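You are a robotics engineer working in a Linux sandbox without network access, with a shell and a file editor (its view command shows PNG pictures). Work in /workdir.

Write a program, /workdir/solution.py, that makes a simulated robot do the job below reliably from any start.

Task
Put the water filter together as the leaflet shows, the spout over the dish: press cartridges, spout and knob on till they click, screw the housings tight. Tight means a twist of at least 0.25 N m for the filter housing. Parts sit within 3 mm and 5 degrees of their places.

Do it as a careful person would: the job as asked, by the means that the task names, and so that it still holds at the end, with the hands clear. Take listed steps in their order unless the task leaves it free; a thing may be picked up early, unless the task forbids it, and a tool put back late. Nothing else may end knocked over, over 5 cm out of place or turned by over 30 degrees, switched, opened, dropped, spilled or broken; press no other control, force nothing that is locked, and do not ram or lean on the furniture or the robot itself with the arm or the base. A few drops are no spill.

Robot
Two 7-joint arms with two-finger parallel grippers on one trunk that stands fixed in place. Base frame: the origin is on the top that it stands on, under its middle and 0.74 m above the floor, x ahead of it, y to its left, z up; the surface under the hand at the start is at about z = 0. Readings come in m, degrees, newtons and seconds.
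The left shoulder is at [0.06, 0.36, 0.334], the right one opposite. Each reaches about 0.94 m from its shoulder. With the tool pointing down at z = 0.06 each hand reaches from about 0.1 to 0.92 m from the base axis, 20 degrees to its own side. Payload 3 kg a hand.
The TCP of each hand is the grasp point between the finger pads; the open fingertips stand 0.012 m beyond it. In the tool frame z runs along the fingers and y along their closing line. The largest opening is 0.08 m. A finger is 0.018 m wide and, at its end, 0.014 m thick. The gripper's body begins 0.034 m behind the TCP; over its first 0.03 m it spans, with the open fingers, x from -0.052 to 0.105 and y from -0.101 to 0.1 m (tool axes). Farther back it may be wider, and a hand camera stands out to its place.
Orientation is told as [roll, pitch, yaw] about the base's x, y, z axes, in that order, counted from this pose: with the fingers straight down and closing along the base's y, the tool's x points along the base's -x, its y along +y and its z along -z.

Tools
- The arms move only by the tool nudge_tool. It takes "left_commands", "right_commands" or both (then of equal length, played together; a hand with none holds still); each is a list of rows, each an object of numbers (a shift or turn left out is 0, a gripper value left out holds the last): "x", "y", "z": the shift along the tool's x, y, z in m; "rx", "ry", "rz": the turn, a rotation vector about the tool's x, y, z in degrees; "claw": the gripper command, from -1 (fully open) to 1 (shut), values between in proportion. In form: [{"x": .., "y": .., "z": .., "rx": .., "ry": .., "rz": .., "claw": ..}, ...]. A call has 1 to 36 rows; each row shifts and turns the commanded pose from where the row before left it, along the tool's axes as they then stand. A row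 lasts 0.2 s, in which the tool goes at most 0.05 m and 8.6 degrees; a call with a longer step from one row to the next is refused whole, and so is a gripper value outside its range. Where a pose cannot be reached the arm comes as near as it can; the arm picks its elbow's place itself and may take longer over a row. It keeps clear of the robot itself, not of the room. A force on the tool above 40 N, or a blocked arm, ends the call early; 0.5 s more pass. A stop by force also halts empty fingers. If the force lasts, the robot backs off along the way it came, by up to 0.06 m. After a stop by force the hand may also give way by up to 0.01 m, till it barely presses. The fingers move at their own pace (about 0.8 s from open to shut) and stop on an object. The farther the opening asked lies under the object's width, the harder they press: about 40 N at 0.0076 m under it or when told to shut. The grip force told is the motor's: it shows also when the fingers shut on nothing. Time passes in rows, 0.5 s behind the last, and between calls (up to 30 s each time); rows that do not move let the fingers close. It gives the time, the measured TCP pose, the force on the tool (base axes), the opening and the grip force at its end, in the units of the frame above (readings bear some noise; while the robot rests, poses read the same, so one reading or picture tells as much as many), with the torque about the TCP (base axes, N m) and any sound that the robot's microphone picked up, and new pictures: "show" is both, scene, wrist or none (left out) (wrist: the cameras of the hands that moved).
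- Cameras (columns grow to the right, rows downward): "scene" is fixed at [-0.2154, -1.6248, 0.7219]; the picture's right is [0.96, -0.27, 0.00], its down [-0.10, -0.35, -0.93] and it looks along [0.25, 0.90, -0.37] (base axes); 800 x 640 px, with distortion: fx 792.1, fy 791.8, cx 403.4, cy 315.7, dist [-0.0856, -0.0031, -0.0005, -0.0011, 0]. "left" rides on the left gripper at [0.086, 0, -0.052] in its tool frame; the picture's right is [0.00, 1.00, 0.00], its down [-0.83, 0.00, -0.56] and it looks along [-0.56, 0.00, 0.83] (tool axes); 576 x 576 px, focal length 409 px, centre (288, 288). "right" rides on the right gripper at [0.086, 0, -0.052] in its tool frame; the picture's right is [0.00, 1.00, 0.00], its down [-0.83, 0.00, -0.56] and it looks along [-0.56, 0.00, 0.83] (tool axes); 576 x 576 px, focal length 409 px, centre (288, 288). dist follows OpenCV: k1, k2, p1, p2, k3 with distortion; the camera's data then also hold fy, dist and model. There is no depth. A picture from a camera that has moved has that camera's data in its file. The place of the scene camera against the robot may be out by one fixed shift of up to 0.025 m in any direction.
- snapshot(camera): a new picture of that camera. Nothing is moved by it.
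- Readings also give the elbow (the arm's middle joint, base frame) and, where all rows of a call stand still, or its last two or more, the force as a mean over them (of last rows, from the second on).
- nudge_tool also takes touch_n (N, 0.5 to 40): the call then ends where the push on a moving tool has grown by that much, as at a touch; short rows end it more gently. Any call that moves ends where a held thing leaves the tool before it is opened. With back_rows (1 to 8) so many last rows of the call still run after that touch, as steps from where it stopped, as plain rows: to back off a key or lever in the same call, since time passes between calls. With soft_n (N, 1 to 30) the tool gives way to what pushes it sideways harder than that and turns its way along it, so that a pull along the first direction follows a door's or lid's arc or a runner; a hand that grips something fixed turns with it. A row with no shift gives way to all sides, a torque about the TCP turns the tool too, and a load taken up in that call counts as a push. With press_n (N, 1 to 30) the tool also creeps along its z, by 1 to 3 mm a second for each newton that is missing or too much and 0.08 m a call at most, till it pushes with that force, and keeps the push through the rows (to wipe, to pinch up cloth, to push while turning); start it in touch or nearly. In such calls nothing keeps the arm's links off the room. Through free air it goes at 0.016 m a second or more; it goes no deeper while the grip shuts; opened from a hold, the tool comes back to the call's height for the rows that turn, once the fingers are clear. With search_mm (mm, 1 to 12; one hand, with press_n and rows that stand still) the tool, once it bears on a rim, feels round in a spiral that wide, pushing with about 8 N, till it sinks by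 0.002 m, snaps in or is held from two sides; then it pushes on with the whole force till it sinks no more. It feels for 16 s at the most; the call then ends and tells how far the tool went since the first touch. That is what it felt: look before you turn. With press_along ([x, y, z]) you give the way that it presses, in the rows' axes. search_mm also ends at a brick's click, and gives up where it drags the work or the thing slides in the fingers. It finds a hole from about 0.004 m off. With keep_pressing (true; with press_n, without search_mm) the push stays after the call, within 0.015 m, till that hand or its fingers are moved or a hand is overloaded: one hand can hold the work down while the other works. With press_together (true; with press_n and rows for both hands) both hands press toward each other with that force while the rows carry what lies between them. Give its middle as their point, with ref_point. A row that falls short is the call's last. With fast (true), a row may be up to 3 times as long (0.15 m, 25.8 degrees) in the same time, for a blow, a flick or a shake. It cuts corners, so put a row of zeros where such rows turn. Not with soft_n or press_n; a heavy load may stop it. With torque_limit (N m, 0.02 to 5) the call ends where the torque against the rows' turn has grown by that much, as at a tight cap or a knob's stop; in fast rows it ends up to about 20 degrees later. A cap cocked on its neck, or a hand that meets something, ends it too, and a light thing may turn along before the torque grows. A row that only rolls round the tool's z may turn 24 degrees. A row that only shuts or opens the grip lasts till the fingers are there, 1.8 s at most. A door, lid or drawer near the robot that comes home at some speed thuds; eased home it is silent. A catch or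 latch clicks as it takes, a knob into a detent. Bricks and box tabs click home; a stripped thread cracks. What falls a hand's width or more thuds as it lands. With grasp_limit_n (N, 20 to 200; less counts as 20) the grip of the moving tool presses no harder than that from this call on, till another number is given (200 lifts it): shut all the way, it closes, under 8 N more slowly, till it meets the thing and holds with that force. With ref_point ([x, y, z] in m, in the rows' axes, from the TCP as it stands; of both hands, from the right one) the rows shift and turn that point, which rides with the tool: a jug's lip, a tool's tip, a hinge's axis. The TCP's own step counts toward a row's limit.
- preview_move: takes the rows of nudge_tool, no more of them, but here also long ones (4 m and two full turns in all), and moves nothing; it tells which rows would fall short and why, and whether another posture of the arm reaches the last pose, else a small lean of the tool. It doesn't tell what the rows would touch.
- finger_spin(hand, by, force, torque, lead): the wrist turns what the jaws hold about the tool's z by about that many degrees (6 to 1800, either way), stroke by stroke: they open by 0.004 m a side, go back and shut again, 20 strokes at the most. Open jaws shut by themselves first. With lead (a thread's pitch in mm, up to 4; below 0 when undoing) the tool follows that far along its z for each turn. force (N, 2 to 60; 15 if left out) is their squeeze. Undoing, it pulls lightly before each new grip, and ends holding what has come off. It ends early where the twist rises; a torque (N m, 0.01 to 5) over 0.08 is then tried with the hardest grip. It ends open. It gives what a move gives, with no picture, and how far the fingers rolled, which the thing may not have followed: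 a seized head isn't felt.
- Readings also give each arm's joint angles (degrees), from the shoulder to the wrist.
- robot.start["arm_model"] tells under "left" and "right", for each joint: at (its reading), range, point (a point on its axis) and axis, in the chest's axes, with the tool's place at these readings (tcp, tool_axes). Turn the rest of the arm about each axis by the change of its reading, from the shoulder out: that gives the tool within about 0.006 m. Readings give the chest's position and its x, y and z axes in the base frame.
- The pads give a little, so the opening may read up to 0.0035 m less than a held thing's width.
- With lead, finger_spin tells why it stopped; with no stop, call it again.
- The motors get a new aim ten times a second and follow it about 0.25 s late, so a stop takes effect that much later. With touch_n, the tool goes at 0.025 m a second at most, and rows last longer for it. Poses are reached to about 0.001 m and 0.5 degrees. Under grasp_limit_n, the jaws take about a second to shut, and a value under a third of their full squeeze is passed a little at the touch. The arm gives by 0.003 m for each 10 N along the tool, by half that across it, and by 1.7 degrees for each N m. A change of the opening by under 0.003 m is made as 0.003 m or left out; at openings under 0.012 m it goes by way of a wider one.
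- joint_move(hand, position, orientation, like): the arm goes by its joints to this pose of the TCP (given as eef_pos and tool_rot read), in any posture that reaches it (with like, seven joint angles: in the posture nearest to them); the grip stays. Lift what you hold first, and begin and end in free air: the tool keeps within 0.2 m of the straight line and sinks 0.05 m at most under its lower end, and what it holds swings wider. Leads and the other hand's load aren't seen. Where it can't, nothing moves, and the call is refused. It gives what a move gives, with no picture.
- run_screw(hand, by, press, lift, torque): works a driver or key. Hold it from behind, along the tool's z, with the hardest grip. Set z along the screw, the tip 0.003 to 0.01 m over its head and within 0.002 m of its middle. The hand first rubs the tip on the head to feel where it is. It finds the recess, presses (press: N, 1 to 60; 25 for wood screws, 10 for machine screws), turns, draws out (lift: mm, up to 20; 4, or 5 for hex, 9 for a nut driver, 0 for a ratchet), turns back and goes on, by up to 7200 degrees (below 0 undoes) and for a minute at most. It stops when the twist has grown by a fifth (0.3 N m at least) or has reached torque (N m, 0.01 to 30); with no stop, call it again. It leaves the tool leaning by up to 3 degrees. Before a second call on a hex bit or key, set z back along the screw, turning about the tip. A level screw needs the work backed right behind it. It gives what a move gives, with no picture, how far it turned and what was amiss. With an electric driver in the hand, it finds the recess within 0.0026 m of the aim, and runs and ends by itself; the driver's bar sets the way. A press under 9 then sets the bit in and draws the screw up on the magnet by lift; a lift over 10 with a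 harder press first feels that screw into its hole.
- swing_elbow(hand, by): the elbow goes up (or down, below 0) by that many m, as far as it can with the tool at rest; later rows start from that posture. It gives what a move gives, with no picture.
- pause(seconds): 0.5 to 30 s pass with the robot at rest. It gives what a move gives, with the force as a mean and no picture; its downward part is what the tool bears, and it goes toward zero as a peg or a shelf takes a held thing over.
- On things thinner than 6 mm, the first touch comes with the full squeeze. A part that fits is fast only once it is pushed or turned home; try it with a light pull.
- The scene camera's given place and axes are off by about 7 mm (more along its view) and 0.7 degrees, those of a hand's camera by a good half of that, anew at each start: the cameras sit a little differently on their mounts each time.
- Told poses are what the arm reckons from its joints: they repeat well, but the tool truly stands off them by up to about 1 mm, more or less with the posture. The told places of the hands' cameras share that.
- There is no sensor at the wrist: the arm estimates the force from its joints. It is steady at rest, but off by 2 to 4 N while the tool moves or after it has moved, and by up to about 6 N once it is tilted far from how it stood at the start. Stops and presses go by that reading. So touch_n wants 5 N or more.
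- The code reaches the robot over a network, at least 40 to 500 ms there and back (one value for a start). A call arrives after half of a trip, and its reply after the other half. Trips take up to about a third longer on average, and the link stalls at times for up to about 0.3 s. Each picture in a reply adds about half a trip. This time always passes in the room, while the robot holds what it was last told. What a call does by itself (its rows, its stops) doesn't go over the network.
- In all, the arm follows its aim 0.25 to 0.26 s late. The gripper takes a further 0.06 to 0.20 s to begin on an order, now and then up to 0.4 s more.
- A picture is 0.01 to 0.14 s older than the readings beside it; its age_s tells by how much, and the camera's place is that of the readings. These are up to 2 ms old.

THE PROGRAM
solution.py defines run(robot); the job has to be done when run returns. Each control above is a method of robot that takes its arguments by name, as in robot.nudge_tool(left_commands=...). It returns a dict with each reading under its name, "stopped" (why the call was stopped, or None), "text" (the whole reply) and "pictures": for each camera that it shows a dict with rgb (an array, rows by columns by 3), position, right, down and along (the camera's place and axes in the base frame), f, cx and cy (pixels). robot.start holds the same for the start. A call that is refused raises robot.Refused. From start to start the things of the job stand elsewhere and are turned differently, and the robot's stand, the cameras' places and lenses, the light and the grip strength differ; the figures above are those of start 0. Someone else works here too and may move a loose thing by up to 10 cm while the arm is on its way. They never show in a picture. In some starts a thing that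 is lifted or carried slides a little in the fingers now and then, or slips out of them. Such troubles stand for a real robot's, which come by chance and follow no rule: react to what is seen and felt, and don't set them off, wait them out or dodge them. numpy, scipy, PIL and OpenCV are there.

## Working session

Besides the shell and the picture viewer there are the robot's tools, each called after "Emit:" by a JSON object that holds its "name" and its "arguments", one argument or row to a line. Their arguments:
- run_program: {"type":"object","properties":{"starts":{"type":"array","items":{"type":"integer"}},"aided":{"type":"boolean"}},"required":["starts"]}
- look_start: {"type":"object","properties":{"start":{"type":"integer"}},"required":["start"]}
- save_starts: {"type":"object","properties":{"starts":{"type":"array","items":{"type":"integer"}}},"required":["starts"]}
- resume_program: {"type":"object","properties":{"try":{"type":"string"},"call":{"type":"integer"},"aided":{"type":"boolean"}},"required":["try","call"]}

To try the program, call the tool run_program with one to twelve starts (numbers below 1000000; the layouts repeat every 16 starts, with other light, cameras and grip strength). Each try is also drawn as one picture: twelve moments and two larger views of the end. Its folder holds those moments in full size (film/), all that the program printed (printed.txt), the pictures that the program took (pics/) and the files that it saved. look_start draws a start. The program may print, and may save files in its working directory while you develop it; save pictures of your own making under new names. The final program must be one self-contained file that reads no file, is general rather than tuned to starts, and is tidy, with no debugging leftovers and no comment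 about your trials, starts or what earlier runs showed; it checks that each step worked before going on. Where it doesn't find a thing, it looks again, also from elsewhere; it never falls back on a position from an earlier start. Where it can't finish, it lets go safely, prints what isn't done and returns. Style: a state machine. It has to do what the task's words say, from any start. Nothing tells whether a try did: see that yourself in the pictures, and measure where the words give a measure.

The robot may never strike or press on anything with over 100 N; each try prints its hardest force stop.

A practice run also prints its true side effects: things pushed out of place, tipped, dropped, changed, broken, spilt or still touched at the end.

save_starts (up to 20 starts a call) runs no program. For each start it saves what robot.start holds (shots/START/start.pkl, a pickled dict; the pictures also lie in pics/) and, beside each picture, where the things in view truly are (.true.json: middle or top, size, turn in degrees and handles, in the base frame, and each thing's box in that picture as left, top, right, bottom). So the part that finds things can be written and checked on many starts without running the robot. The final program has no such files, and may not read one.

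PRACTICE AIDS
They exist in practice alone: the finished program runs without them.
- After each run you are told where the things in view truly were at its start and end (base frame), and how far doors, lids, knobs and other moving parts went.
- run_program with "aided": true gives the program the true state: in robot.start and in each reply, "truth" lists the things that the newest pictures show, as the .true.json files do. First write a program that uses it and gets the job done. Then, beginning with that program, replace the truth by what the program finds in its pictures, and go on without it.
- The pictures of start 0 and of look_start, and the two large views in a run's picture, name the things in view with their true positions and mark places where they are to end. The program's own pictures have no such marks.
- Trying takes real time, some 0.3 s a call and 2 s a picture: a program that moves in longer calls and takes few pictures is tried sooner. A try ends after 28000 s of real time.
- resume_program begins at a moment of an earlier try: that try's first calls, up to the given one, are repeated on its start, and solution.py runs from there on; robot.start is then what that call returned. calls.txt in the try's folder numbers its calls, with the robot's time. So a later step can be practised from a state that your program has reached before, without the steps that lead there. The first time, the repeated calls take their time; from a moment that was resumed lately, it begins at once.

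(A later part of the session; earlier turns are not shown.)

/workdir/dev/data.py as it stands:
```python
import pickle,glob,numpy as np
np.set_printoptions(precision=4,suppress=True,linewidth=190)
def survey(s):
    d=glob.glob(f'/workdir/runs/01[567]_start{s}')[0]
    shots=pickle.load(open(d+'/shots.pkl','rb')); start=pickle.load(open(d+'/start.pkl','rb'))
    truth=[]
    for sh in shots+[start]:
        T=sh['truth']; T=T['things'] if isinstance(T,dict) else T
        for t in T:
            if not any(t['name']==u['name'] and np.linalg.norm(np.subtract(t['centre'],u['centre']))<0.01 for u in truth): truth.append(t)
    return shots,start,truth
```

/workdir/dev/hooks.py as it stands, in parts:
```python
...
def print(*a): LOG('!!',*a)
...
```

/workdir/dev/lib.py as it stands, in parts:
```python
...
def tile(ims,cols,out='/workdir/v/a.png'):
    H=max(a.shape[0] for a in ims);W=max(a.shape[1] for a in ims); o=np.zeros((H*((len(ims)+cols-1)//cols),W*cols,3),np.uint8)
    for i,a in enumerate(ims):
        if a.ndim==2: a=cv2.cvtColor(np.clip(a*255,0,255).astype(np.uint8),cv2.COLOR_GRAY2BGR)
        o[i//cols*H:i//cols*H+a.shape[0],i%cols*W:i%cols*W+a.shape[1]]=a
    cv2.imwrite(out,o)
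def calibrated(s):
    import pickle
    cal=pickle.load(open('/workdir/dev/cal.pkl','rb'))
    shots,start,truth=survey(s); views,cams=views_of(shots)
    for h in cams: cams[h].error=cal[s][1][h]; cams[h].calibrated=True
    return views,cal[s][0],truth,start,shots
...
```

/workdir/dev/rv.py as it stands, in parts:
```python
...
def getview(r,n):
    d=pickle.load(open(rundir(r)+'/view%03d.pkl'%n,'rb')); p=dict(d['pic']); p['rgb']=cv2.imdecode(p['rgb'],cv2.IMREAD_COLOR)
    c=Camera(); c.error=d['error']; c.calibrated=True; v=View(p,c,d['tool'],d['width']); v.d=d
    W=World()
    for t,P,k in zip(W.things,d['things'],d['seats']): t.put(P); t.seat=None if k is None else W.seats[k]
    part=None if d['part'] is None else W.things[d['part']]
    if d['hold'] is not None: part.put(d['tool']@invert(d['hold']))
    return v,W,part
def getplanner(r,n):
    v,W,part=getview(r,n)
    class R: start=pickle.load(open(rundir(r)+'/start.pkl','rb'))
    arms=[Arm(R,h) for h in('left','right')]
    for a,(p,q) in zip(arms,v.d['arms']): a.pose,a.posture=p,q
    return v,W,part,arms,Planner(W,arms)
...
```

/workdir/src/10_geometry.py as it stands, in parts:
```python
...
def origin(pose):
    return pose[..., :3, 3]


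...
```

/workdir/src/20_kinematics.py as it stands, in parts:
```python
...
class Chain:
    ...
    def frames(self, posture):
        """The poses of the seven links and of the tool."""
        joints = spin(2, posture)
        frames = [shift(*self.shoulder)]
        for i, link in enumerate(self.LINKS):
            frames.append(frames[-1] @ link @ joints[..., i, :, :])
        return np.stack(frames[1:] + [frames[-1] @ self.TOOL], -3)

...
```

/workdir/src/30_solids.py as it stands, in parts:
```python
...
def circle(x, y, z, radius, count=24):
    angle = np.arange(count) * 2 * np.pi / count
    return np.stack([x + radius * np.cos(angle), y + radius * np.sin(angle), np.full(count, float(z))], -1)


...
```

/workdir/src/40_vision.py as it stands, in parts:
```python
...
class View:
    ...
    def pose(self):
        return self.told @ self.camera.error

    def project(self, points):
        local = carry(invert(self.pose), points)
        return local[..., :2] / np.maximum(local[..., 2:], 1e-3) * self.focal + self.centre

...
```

View /workdir/v/a.png

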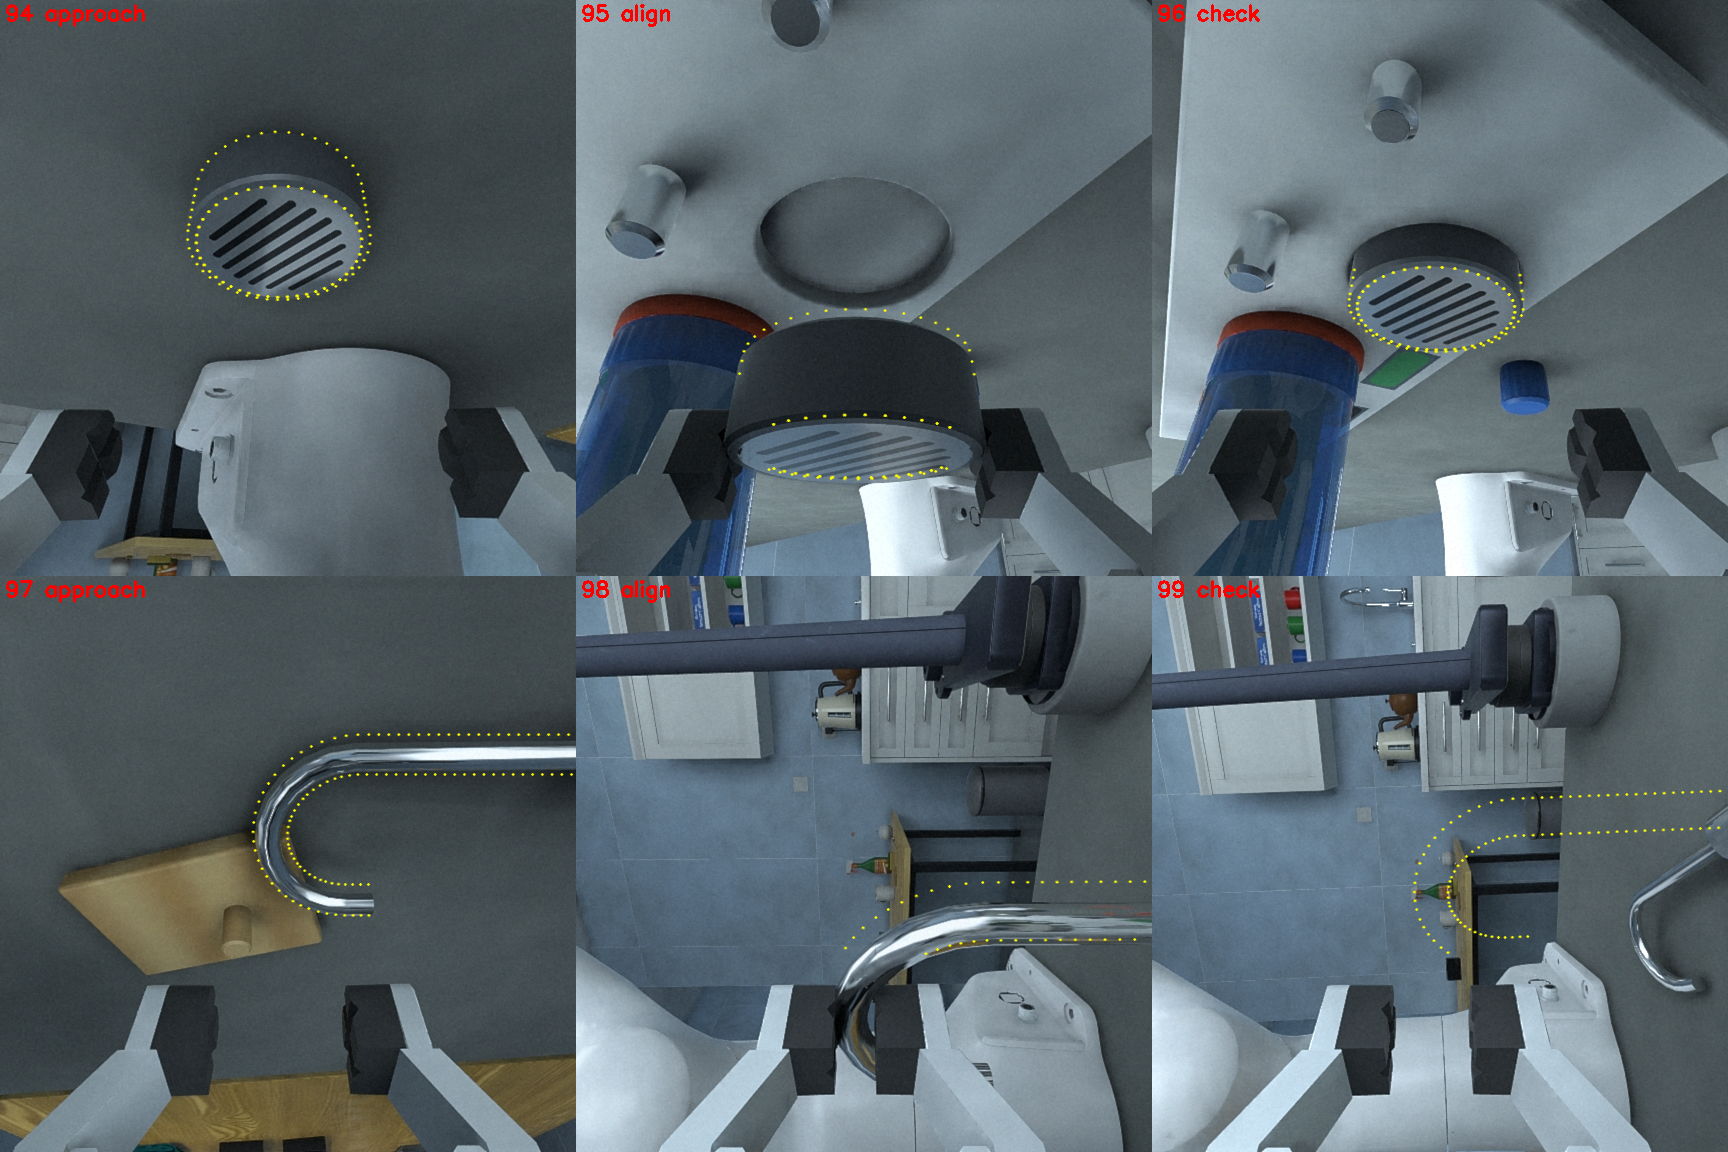

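```bash
cd /workdir && head -3 runs/022_start4/calls.txt | cut -c1-300; grep -n -i "limit\|blocked" runs/022_start4/calls.txt | cut -c1-260; ls runs/022_start4/film; python3 - <<'P'
import sys; sys.path.insert(0,'/workdir/dev')
from rv import *
for n in (72,80,81,85):
    v,W,part,arms,P=getplanner('022_start4',n)
    print(n,v.d['hand'],[(a.hand,origin(a.pose).round(3),a.pose[:3,2].round(2),np.degrees(a.posture).round()) for a in arms])
    a=[a for a in arms if a.hand==v.d['hand']][0]; print(origin(a.chain.frames(a.posture)).round(3)[2:].tolist())
P
```

```text
1 1.6 s nudge_tool
2 3.5 s nudge_tool
3 3.6 s preview_move
00_0s.png
01_42s.png
02_84s.png
03_118s.png
04_168s.png
05_237s.png
06_334s.png
07_472s.png
08_655s.png
09_812s.png
10_979s.png
11_1193s.png
72 left [('left', array([0.551, 0.439, 0.117]), array([-0.75,  0.43, -0.5 ]), array([ 16.,  44., -21., -94.,  35.,  76.,  12.])), ('right', array([ 0.25 , -0.719,  0.461]), array([-0.,  0., -1.]), array([   5.,  -47.,  -46., -125.,  -32.,   89.,   18.]))]
[[0.271, 0.421, 0.561], [0.333, 0.408, 0.507], [0.659, 0.355, 0.296], [0.659, 0.355, 0.296], [0.706, 0.349, 0.222], [0.552, 0.439, 0.117]]
80 right [('left', array([0.251, 0.721, 0.46 ]), array([ 0.,  0., -1.]), array([  33.,  -30.,   23., -127.,   12.,   99.,    1.])), ('right', array([0.462, 0.288, 0.079]), array([-0.18,  0.19, -0.96]), array([ 36.,  60.,  28., -72., -11., 130., -77.]))]
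[[0.28, -0.198, 0.493], [0.287, -0.146, 0.43], [0.453, 0.174, 0.273], [0.453, 0.174, 0.273], [0.5, 0.248, 0.279], [0.463, 0.287, 0.079]]
81 left [('left', array([0.405, 0.34 , 0.092]), array([ 0.21, -0.52, -0.83]), array([   9.,    2.,   -7., -161.,  -82.,  148.,  -59.])), ('right', array([ 0.249, -0.719,  0.463]), array([ 0.  , -0.01, -1.  ]), array([ -42.,  -29.,  -16., -127.,   -8.,   99.,   -5.]))]
[[0.068, 0.361, 0.65], [0.151, 0.365, 0.648], [0.343, 0.373, 0.305], [0.343, 0.373, 0.305], [0.363, 0.448, 0.263], [0.406, 0.34, 0.092]]
85 left [('left', array([ 0.367, -0.05 ,  0.222]), array([-0.,  0., -1.]), array([  12.,    7.,  -66., -133.,    8.,  135.,  106.])), ('right', array([ 0.249, -0.719,  0.463]), array([ 0.  , -0.01, -1.  ]), array([ -42.,  -29.,  -16., -127.,   -8.,   99.,   -5.]))]
[[0.096, 0.368, 0.648], [0.145, 0.302, 0.644], [0.323, 0.025, 0.43], [0.323, 0.025, 0.43], [0.368, -0.051, 0.43], [0.367, -0.051, 0.223]]
```

View /workdir/runs/022_start4/film.png

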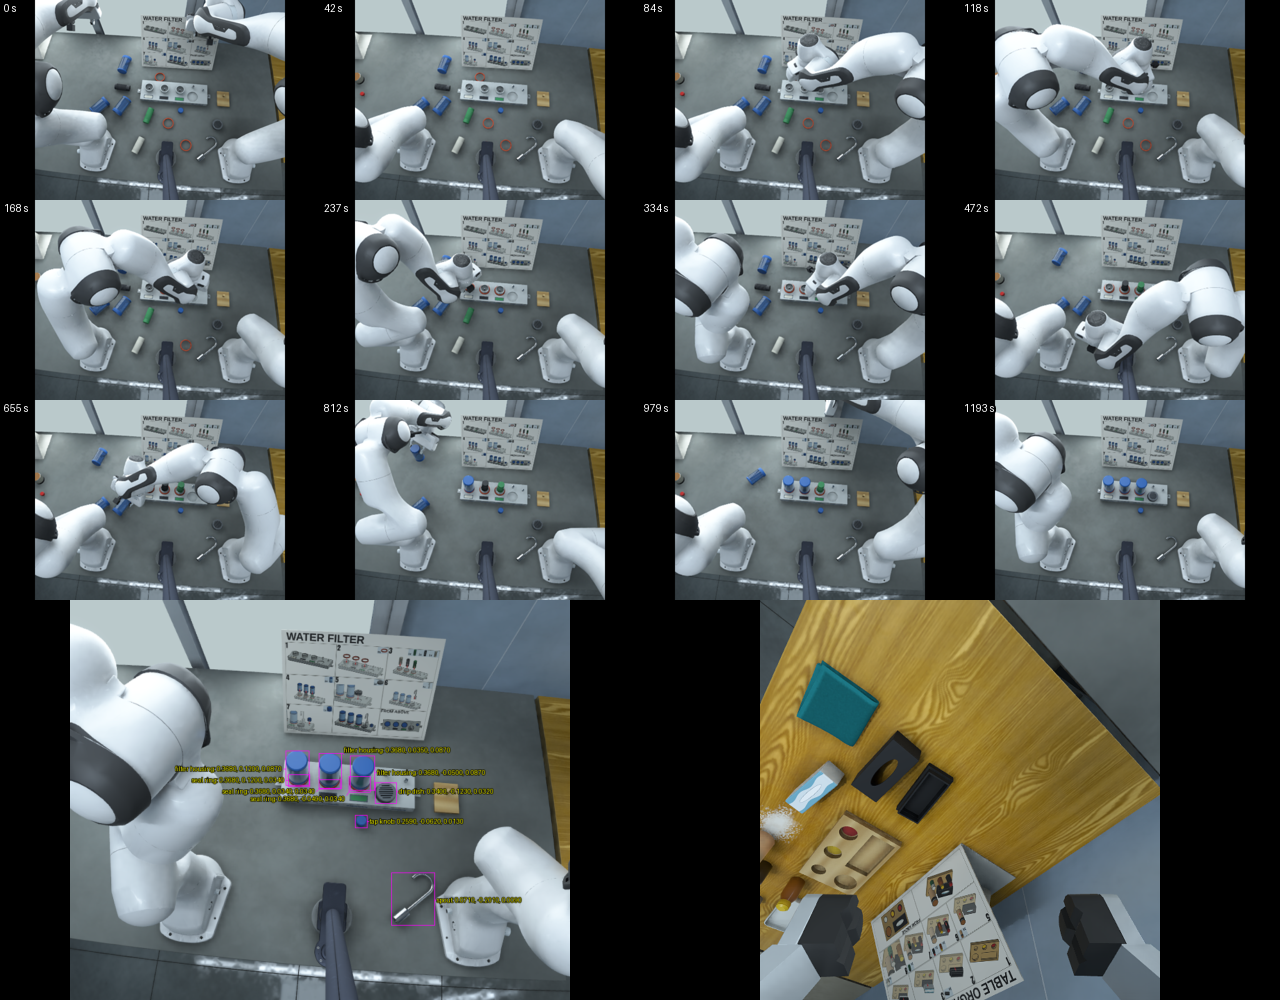

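```bash
cd /workdir && python3 - <<'P'
import cv2,numpy as np
a=[cv2.imread('runs/022_start4/film/%s.png'%n) for n in ('10_979s','09_812s')]; b=cv2.imread('start0/pics/000_scene.png')
print(a[0].shape)
h=640; a=[cv2.resize(x,(int(x.shape[1]*h/x.shape[0]),h)) for x in a]
cv2.imwrite('v/a.png',np.vstack([np.hstack(a),np.hstack([b,np.zeros((640,a[0].shape[1]*2-800,3),np.uint8)])]))
P
awk '$2>770 && $2<825' runs/022_start4/calls.txt | tr '\n' ';'; echo; awk '$2>968 && $2<1000' runs/022_start4/calls.txt | tr '\n' ';'; ls runs/022_start4/pics | tail -3
```

```text
(400, 640, 3)
375 771.0 s finger_spin;376 772.3 s nudge_tool;377 774.2 s nudge_tool;378 775.3 s preview_move;379 783.1 s nudge_tool;380 785.1 s nudge_tool;381 786.6 s nudge_tool;382 786.7 s preview_move;383 788.0 s nudge_tool;384 793.7 s joint_move;385 793.8 s preview_move;386 796.6 s nudge_tool;387 796.7 s snapshot;388 798.1 s nudge_tool;389 801.1 s nudge_tool;390 803.1 s nudge_tool;391 805.1 s nudge_tool;392 805.3 s preview_move;393 810.6 s nudge_tool;394 810.7 s snapshot;395 812.0 s nudge_tool;396 815.5 s nudge_tool;397 816.8 s nudge_tool;398 817.7 s nudge_tool;399 819.0 s nudge_tool;400 821.0 s nudge_tool;401 821.2 s preview_move;402 823.6 s nudge_tool;403 823.7 s snapshot;404 824.0 s preview_move;
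447 970.0 s nudge_tool;448 971.2 s nudge_tool;449 973.1 s nudge_tool;450 973.2 s snapshot;451 974.6 s preview_move;452 979.2 s nudge_tool;453 980.5 s nudge_tool;454 981.6 s preview_move;455 983.0 s nudge_tool;456 984.2 s nudge_tool;457 985.4 s preview_move;458 986.7 s nudge_tool;459 987.9 s nudge_tool;460 989.1 s preview_move;461 990.5 s nudge_tool;462 991.8 s nudge_tool;463 992.9 s preview_move;567_left.png
573_left.json
573_left.png
```

View /workdir/v/a.png

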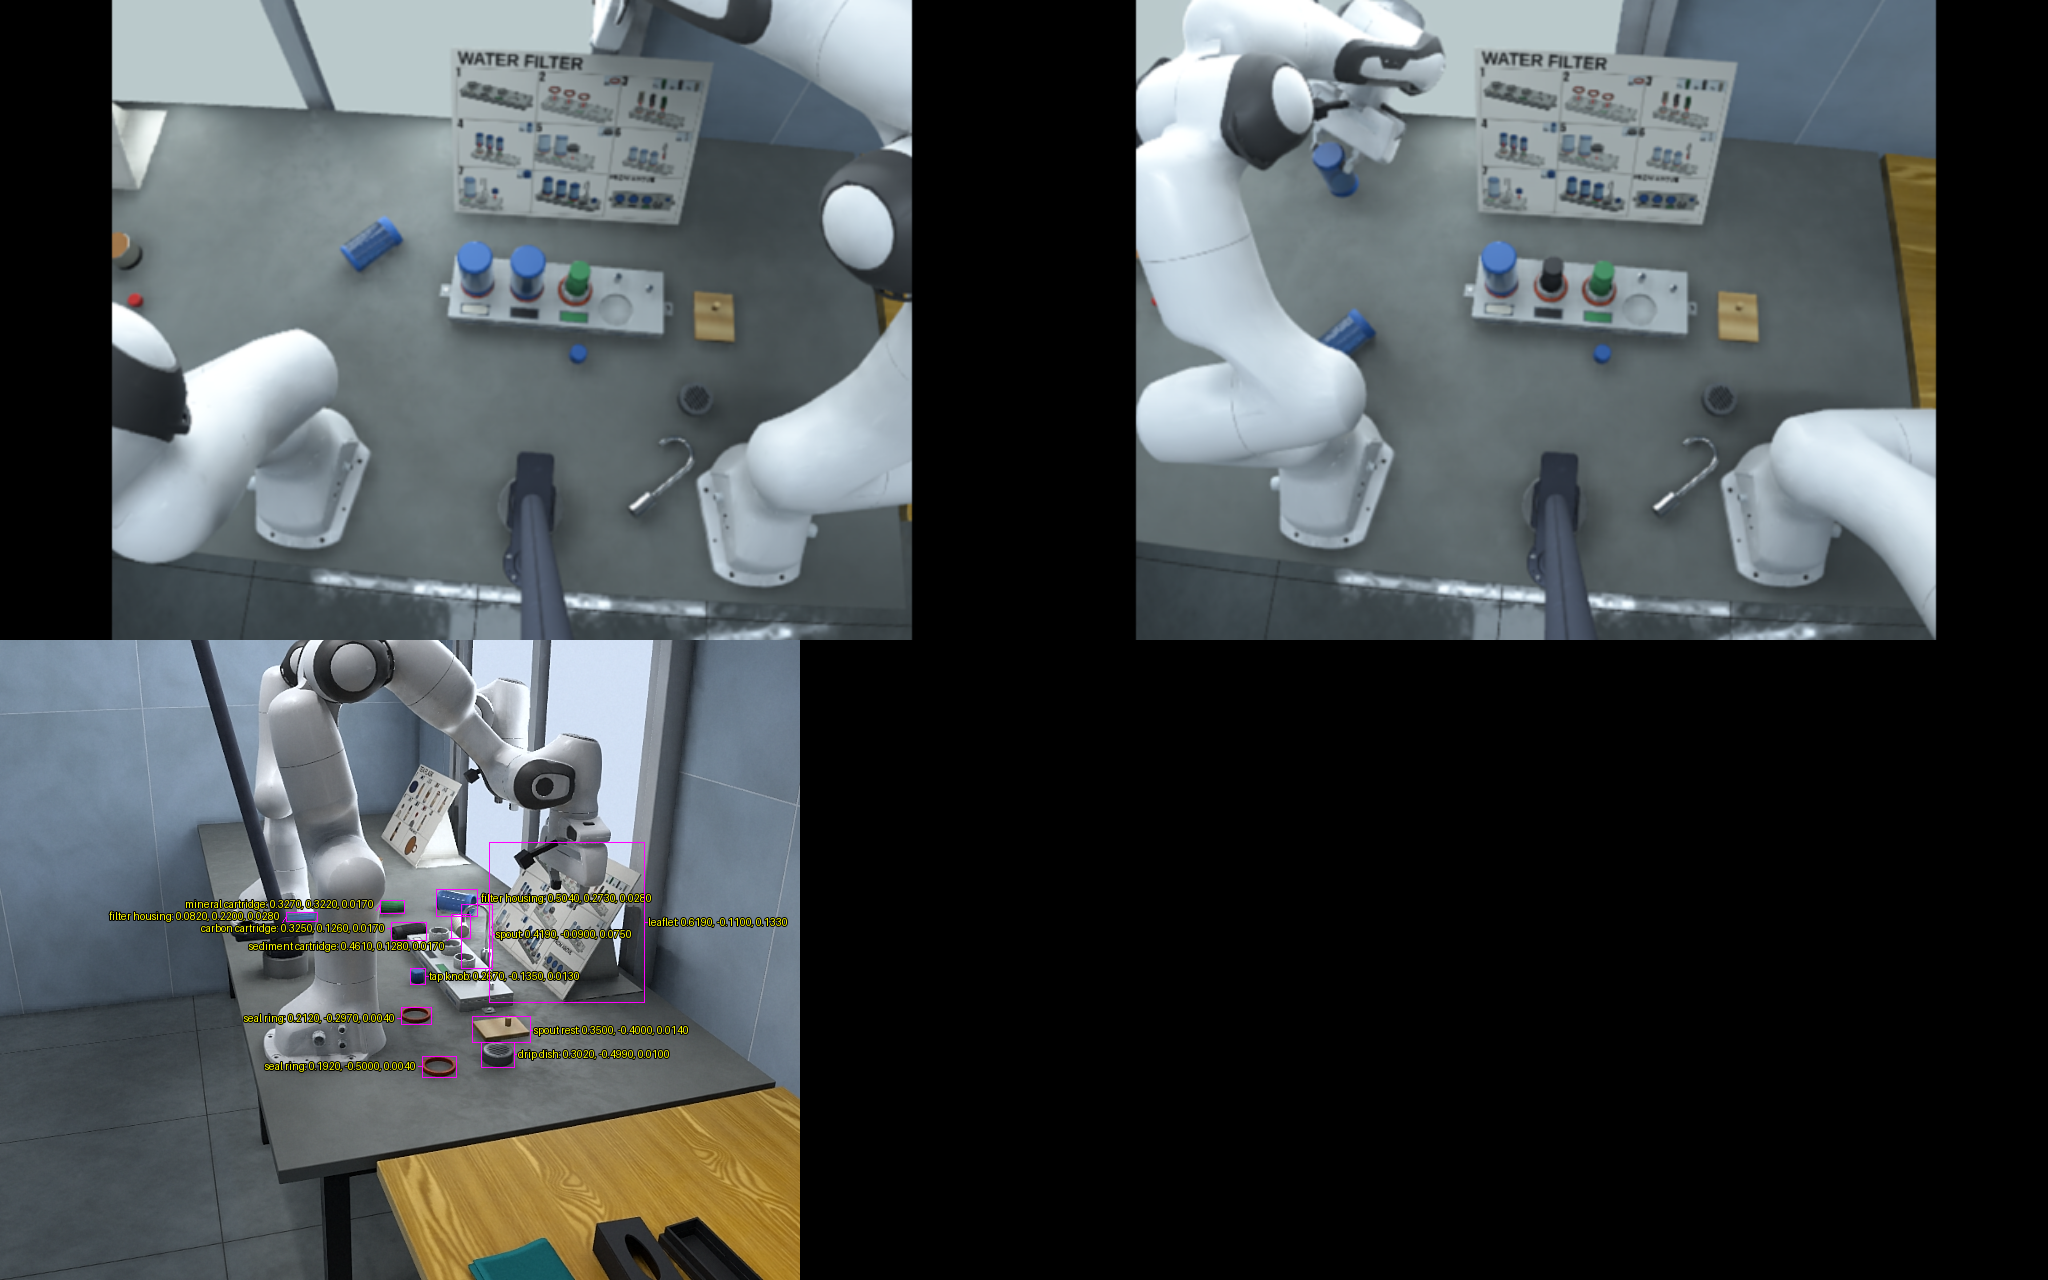

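```bash
cd /workdir && cat dev/lib.py | head -36 && python3 - <<'P'
import sys; sys.path.insert(0,'/workdir/dev')
from rv import *
ims=[]
for r,n in (('022_start4',2),('022_start4',3),('022_start4',10),('022_start4',9),('022_start1',3),('022_start1',10)):
    v,W,part=getview(r,n); im=v.rgb[...,::-1].copy(); v2,W,_=getview(r,22); v.camera.error=v2.camera.error if v2.d['hand']==v.d['hand'] else v.camera.error
    b=origin(W.base.pose)
    for dx,col in ((0.36,(0,255,255)),(0.40,(0,0,255)),(0.44,(255,0,0))):
        for q in v.project(np.array([(b[0]+dx,y,0) for y in np.arange(-0.7,0.9,0.02)])):
            if np.abs(q).max()<2000: cv2.circle(im,tuple(np.round(q).astype(int)),1,col,-1)
    ims.append(im)
tile(ims,3)
P
```

```text
import sys,glob,os
sys.path.insert(0,'/workdir/dev')
from data import *
for f in sorted(glob.glob('/workdir/src/*.py')): exec(compile(open(f).read(),f,'exec'))
def tool_of(st,h): return make_pose(st[h+'_eef_pos'],Rotation.from_euler('xyz',st[h+'_tool_rot'],degrees=True).as_matrix())@TOOL_DOWN
def views_of(shots,cams=None):
    cams=cams or {'left':Camera(),'right':Camera()}; out=[]
    for sh in shots:
        h,p=next(iter(sh['pictures'].items())); v=View(p,cams[h],tool_of(sh['state'],h),sh['state'][h+'_width']); v.hand=h; out.append(v)
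    return out,cams
def crop(v,c,half,scale,pts=(),cols=((0,0,255),(0,255,255),(0,255,0),(255,0,255))):
    u=v.project(np.array([c],float))[0]; M=np.array([[-scale,0,(u[0]+half)*scale],[0,-scale,(u[1]+half)*scale]])
    im=cv2.warpAffine(v.rgb[...,::-1].copy(),M,(int(2*half*scale),)*2,flags=cv2.INTER_CUBIC)
    for P,col in zip(pts,cols):
        if len(P):
            for q in v.project(P)@M[:,:2].T+M[:,2]:
                if np.abs(q).max()<1e4: cv2.circle(im,tuple(np.round(q*16).astype(int)),10,col,-1,cv2.LINE_AA,4)
    return im
def tile(ims,cols,out='/workdir/v/a.png'):
    H=max(a.shape[0] for a in ims);W=max(a.shape[1] for a in ims); o=np.zeros((H*((len(ims)+cols-1)//cols),W*cols,3),np.uint8)
    for i,a in enumerate(ims):
        if a.ndim==2: a=cv2.cvtColor(np.clip(a*255,0,255).astype(np.uint8),cv2.COLOR_GRAY2BGR)
        o[i//cols*H:i//cols*H+a.shape[0],i%cols*W:i%cols*W+a.shape[1]]=a
    cv2.imwrite(out,o)
def calibrated(s):
    import pickle
    cal=pickle.load(open('/workdir/dev/cal.pkl','rb'))
    shots,start,truth=survey(s); views,cams=views_of(shots)
    for h in cams: cams[h].error=cal[s][1][h]; cams[h].calibrated=True
    return views,cal[s][0],truth,start,shots
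def wire(v,solids,im=None,col=(0,255,255)):
    im=v.rgb[...,::-1].copy() if im is None else im
    for s in solids:
        if (carry(invert(v.pose),s.corners)[:,2]>0.01).all():
            cv2.polylines(im,[cv2.convexHull(np.round(v.project(s.corners)).astype(np.int32))],True,col,1,cv2.LINE_AA)
    return im
```

View /workdir/v/a.png

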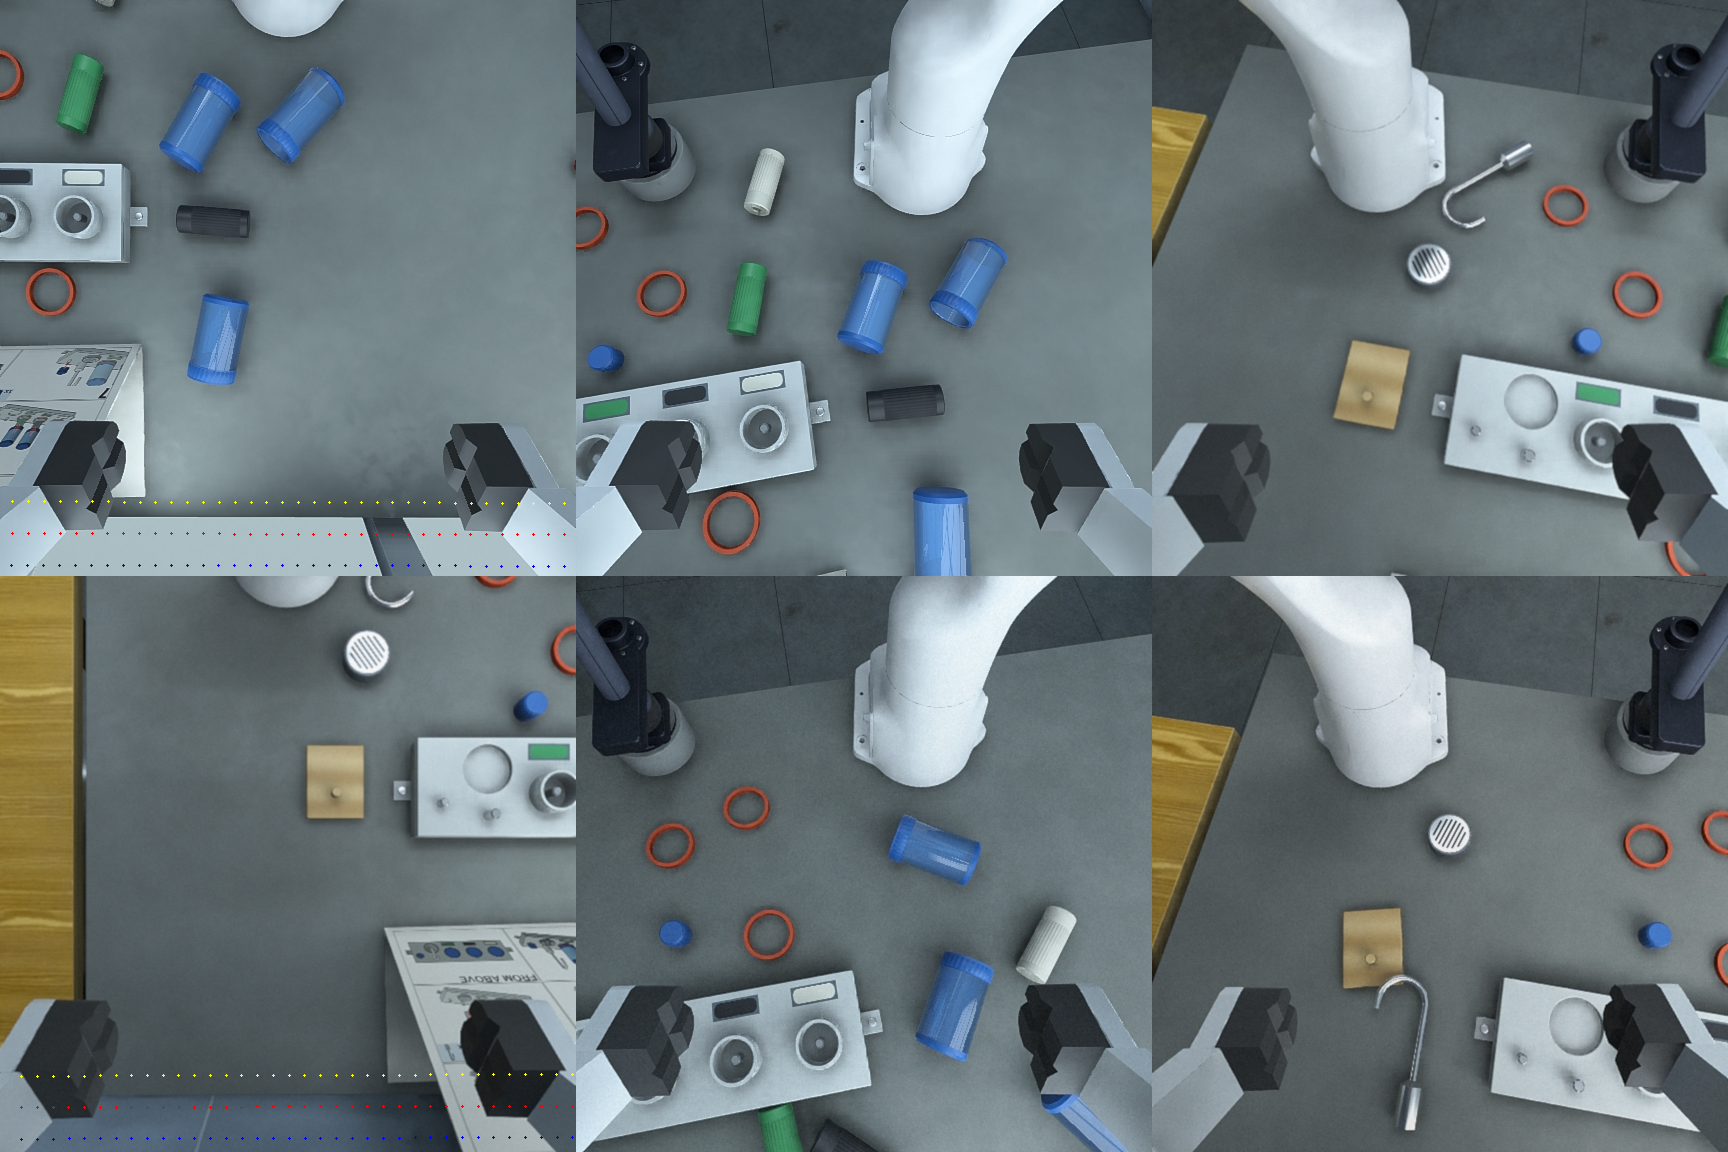

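```bash
cd /workdir && python3 - <<'P'
import sys; sys.path.insert(0,'/workdir/dev')
from rv import *
ims=[]
for s in range(16,32):
    views,base,truth,start,shots=calibrated(s); b=origin(base); row=[]
    for v in (views[1],views[8]):
        im=v.rgb[...,::-1].copy()
        for q in v.project(np.array([(b[0]+0.375,y,0) for y in np.arange(-0.7,0.9,0.02)])):
            if np.abs(q).max()<2000: cv2.circle(im,tuple(np.round(q).astype(int)),1,(0,0,255),-1)
        row.append(im[490:576,130:440])
    im=np.hstack(row); cv2.putText(im,'%d %.2f'%(s,b[0]),(5,15),0,0.5,(0,255,255),1); ims.append(im)
tile(ims,2,'v/b.png'); b=cv2.imread('v/b.png')
ims=[]
for r,n,(x,y,w) in (('022_start1',94,(170,110,220)),('022_start1',95,(130,270,300)),('022_start4',86,(170,110,220))):
    v,W,part=getview(r,n); im=v.rgb[...,::-1][y:y+w,x:x+w]; ims.append(cv2.convertScaleAbs(cv2.resize(im,(413,413),interpolation=cv2.INTER_CUBIC),alpha=1.8))
cv2.imwrite('v/a.png',np.vstack([b[:,:1239],np.hstack(ims)]))
P
```

```text
(no output)
```

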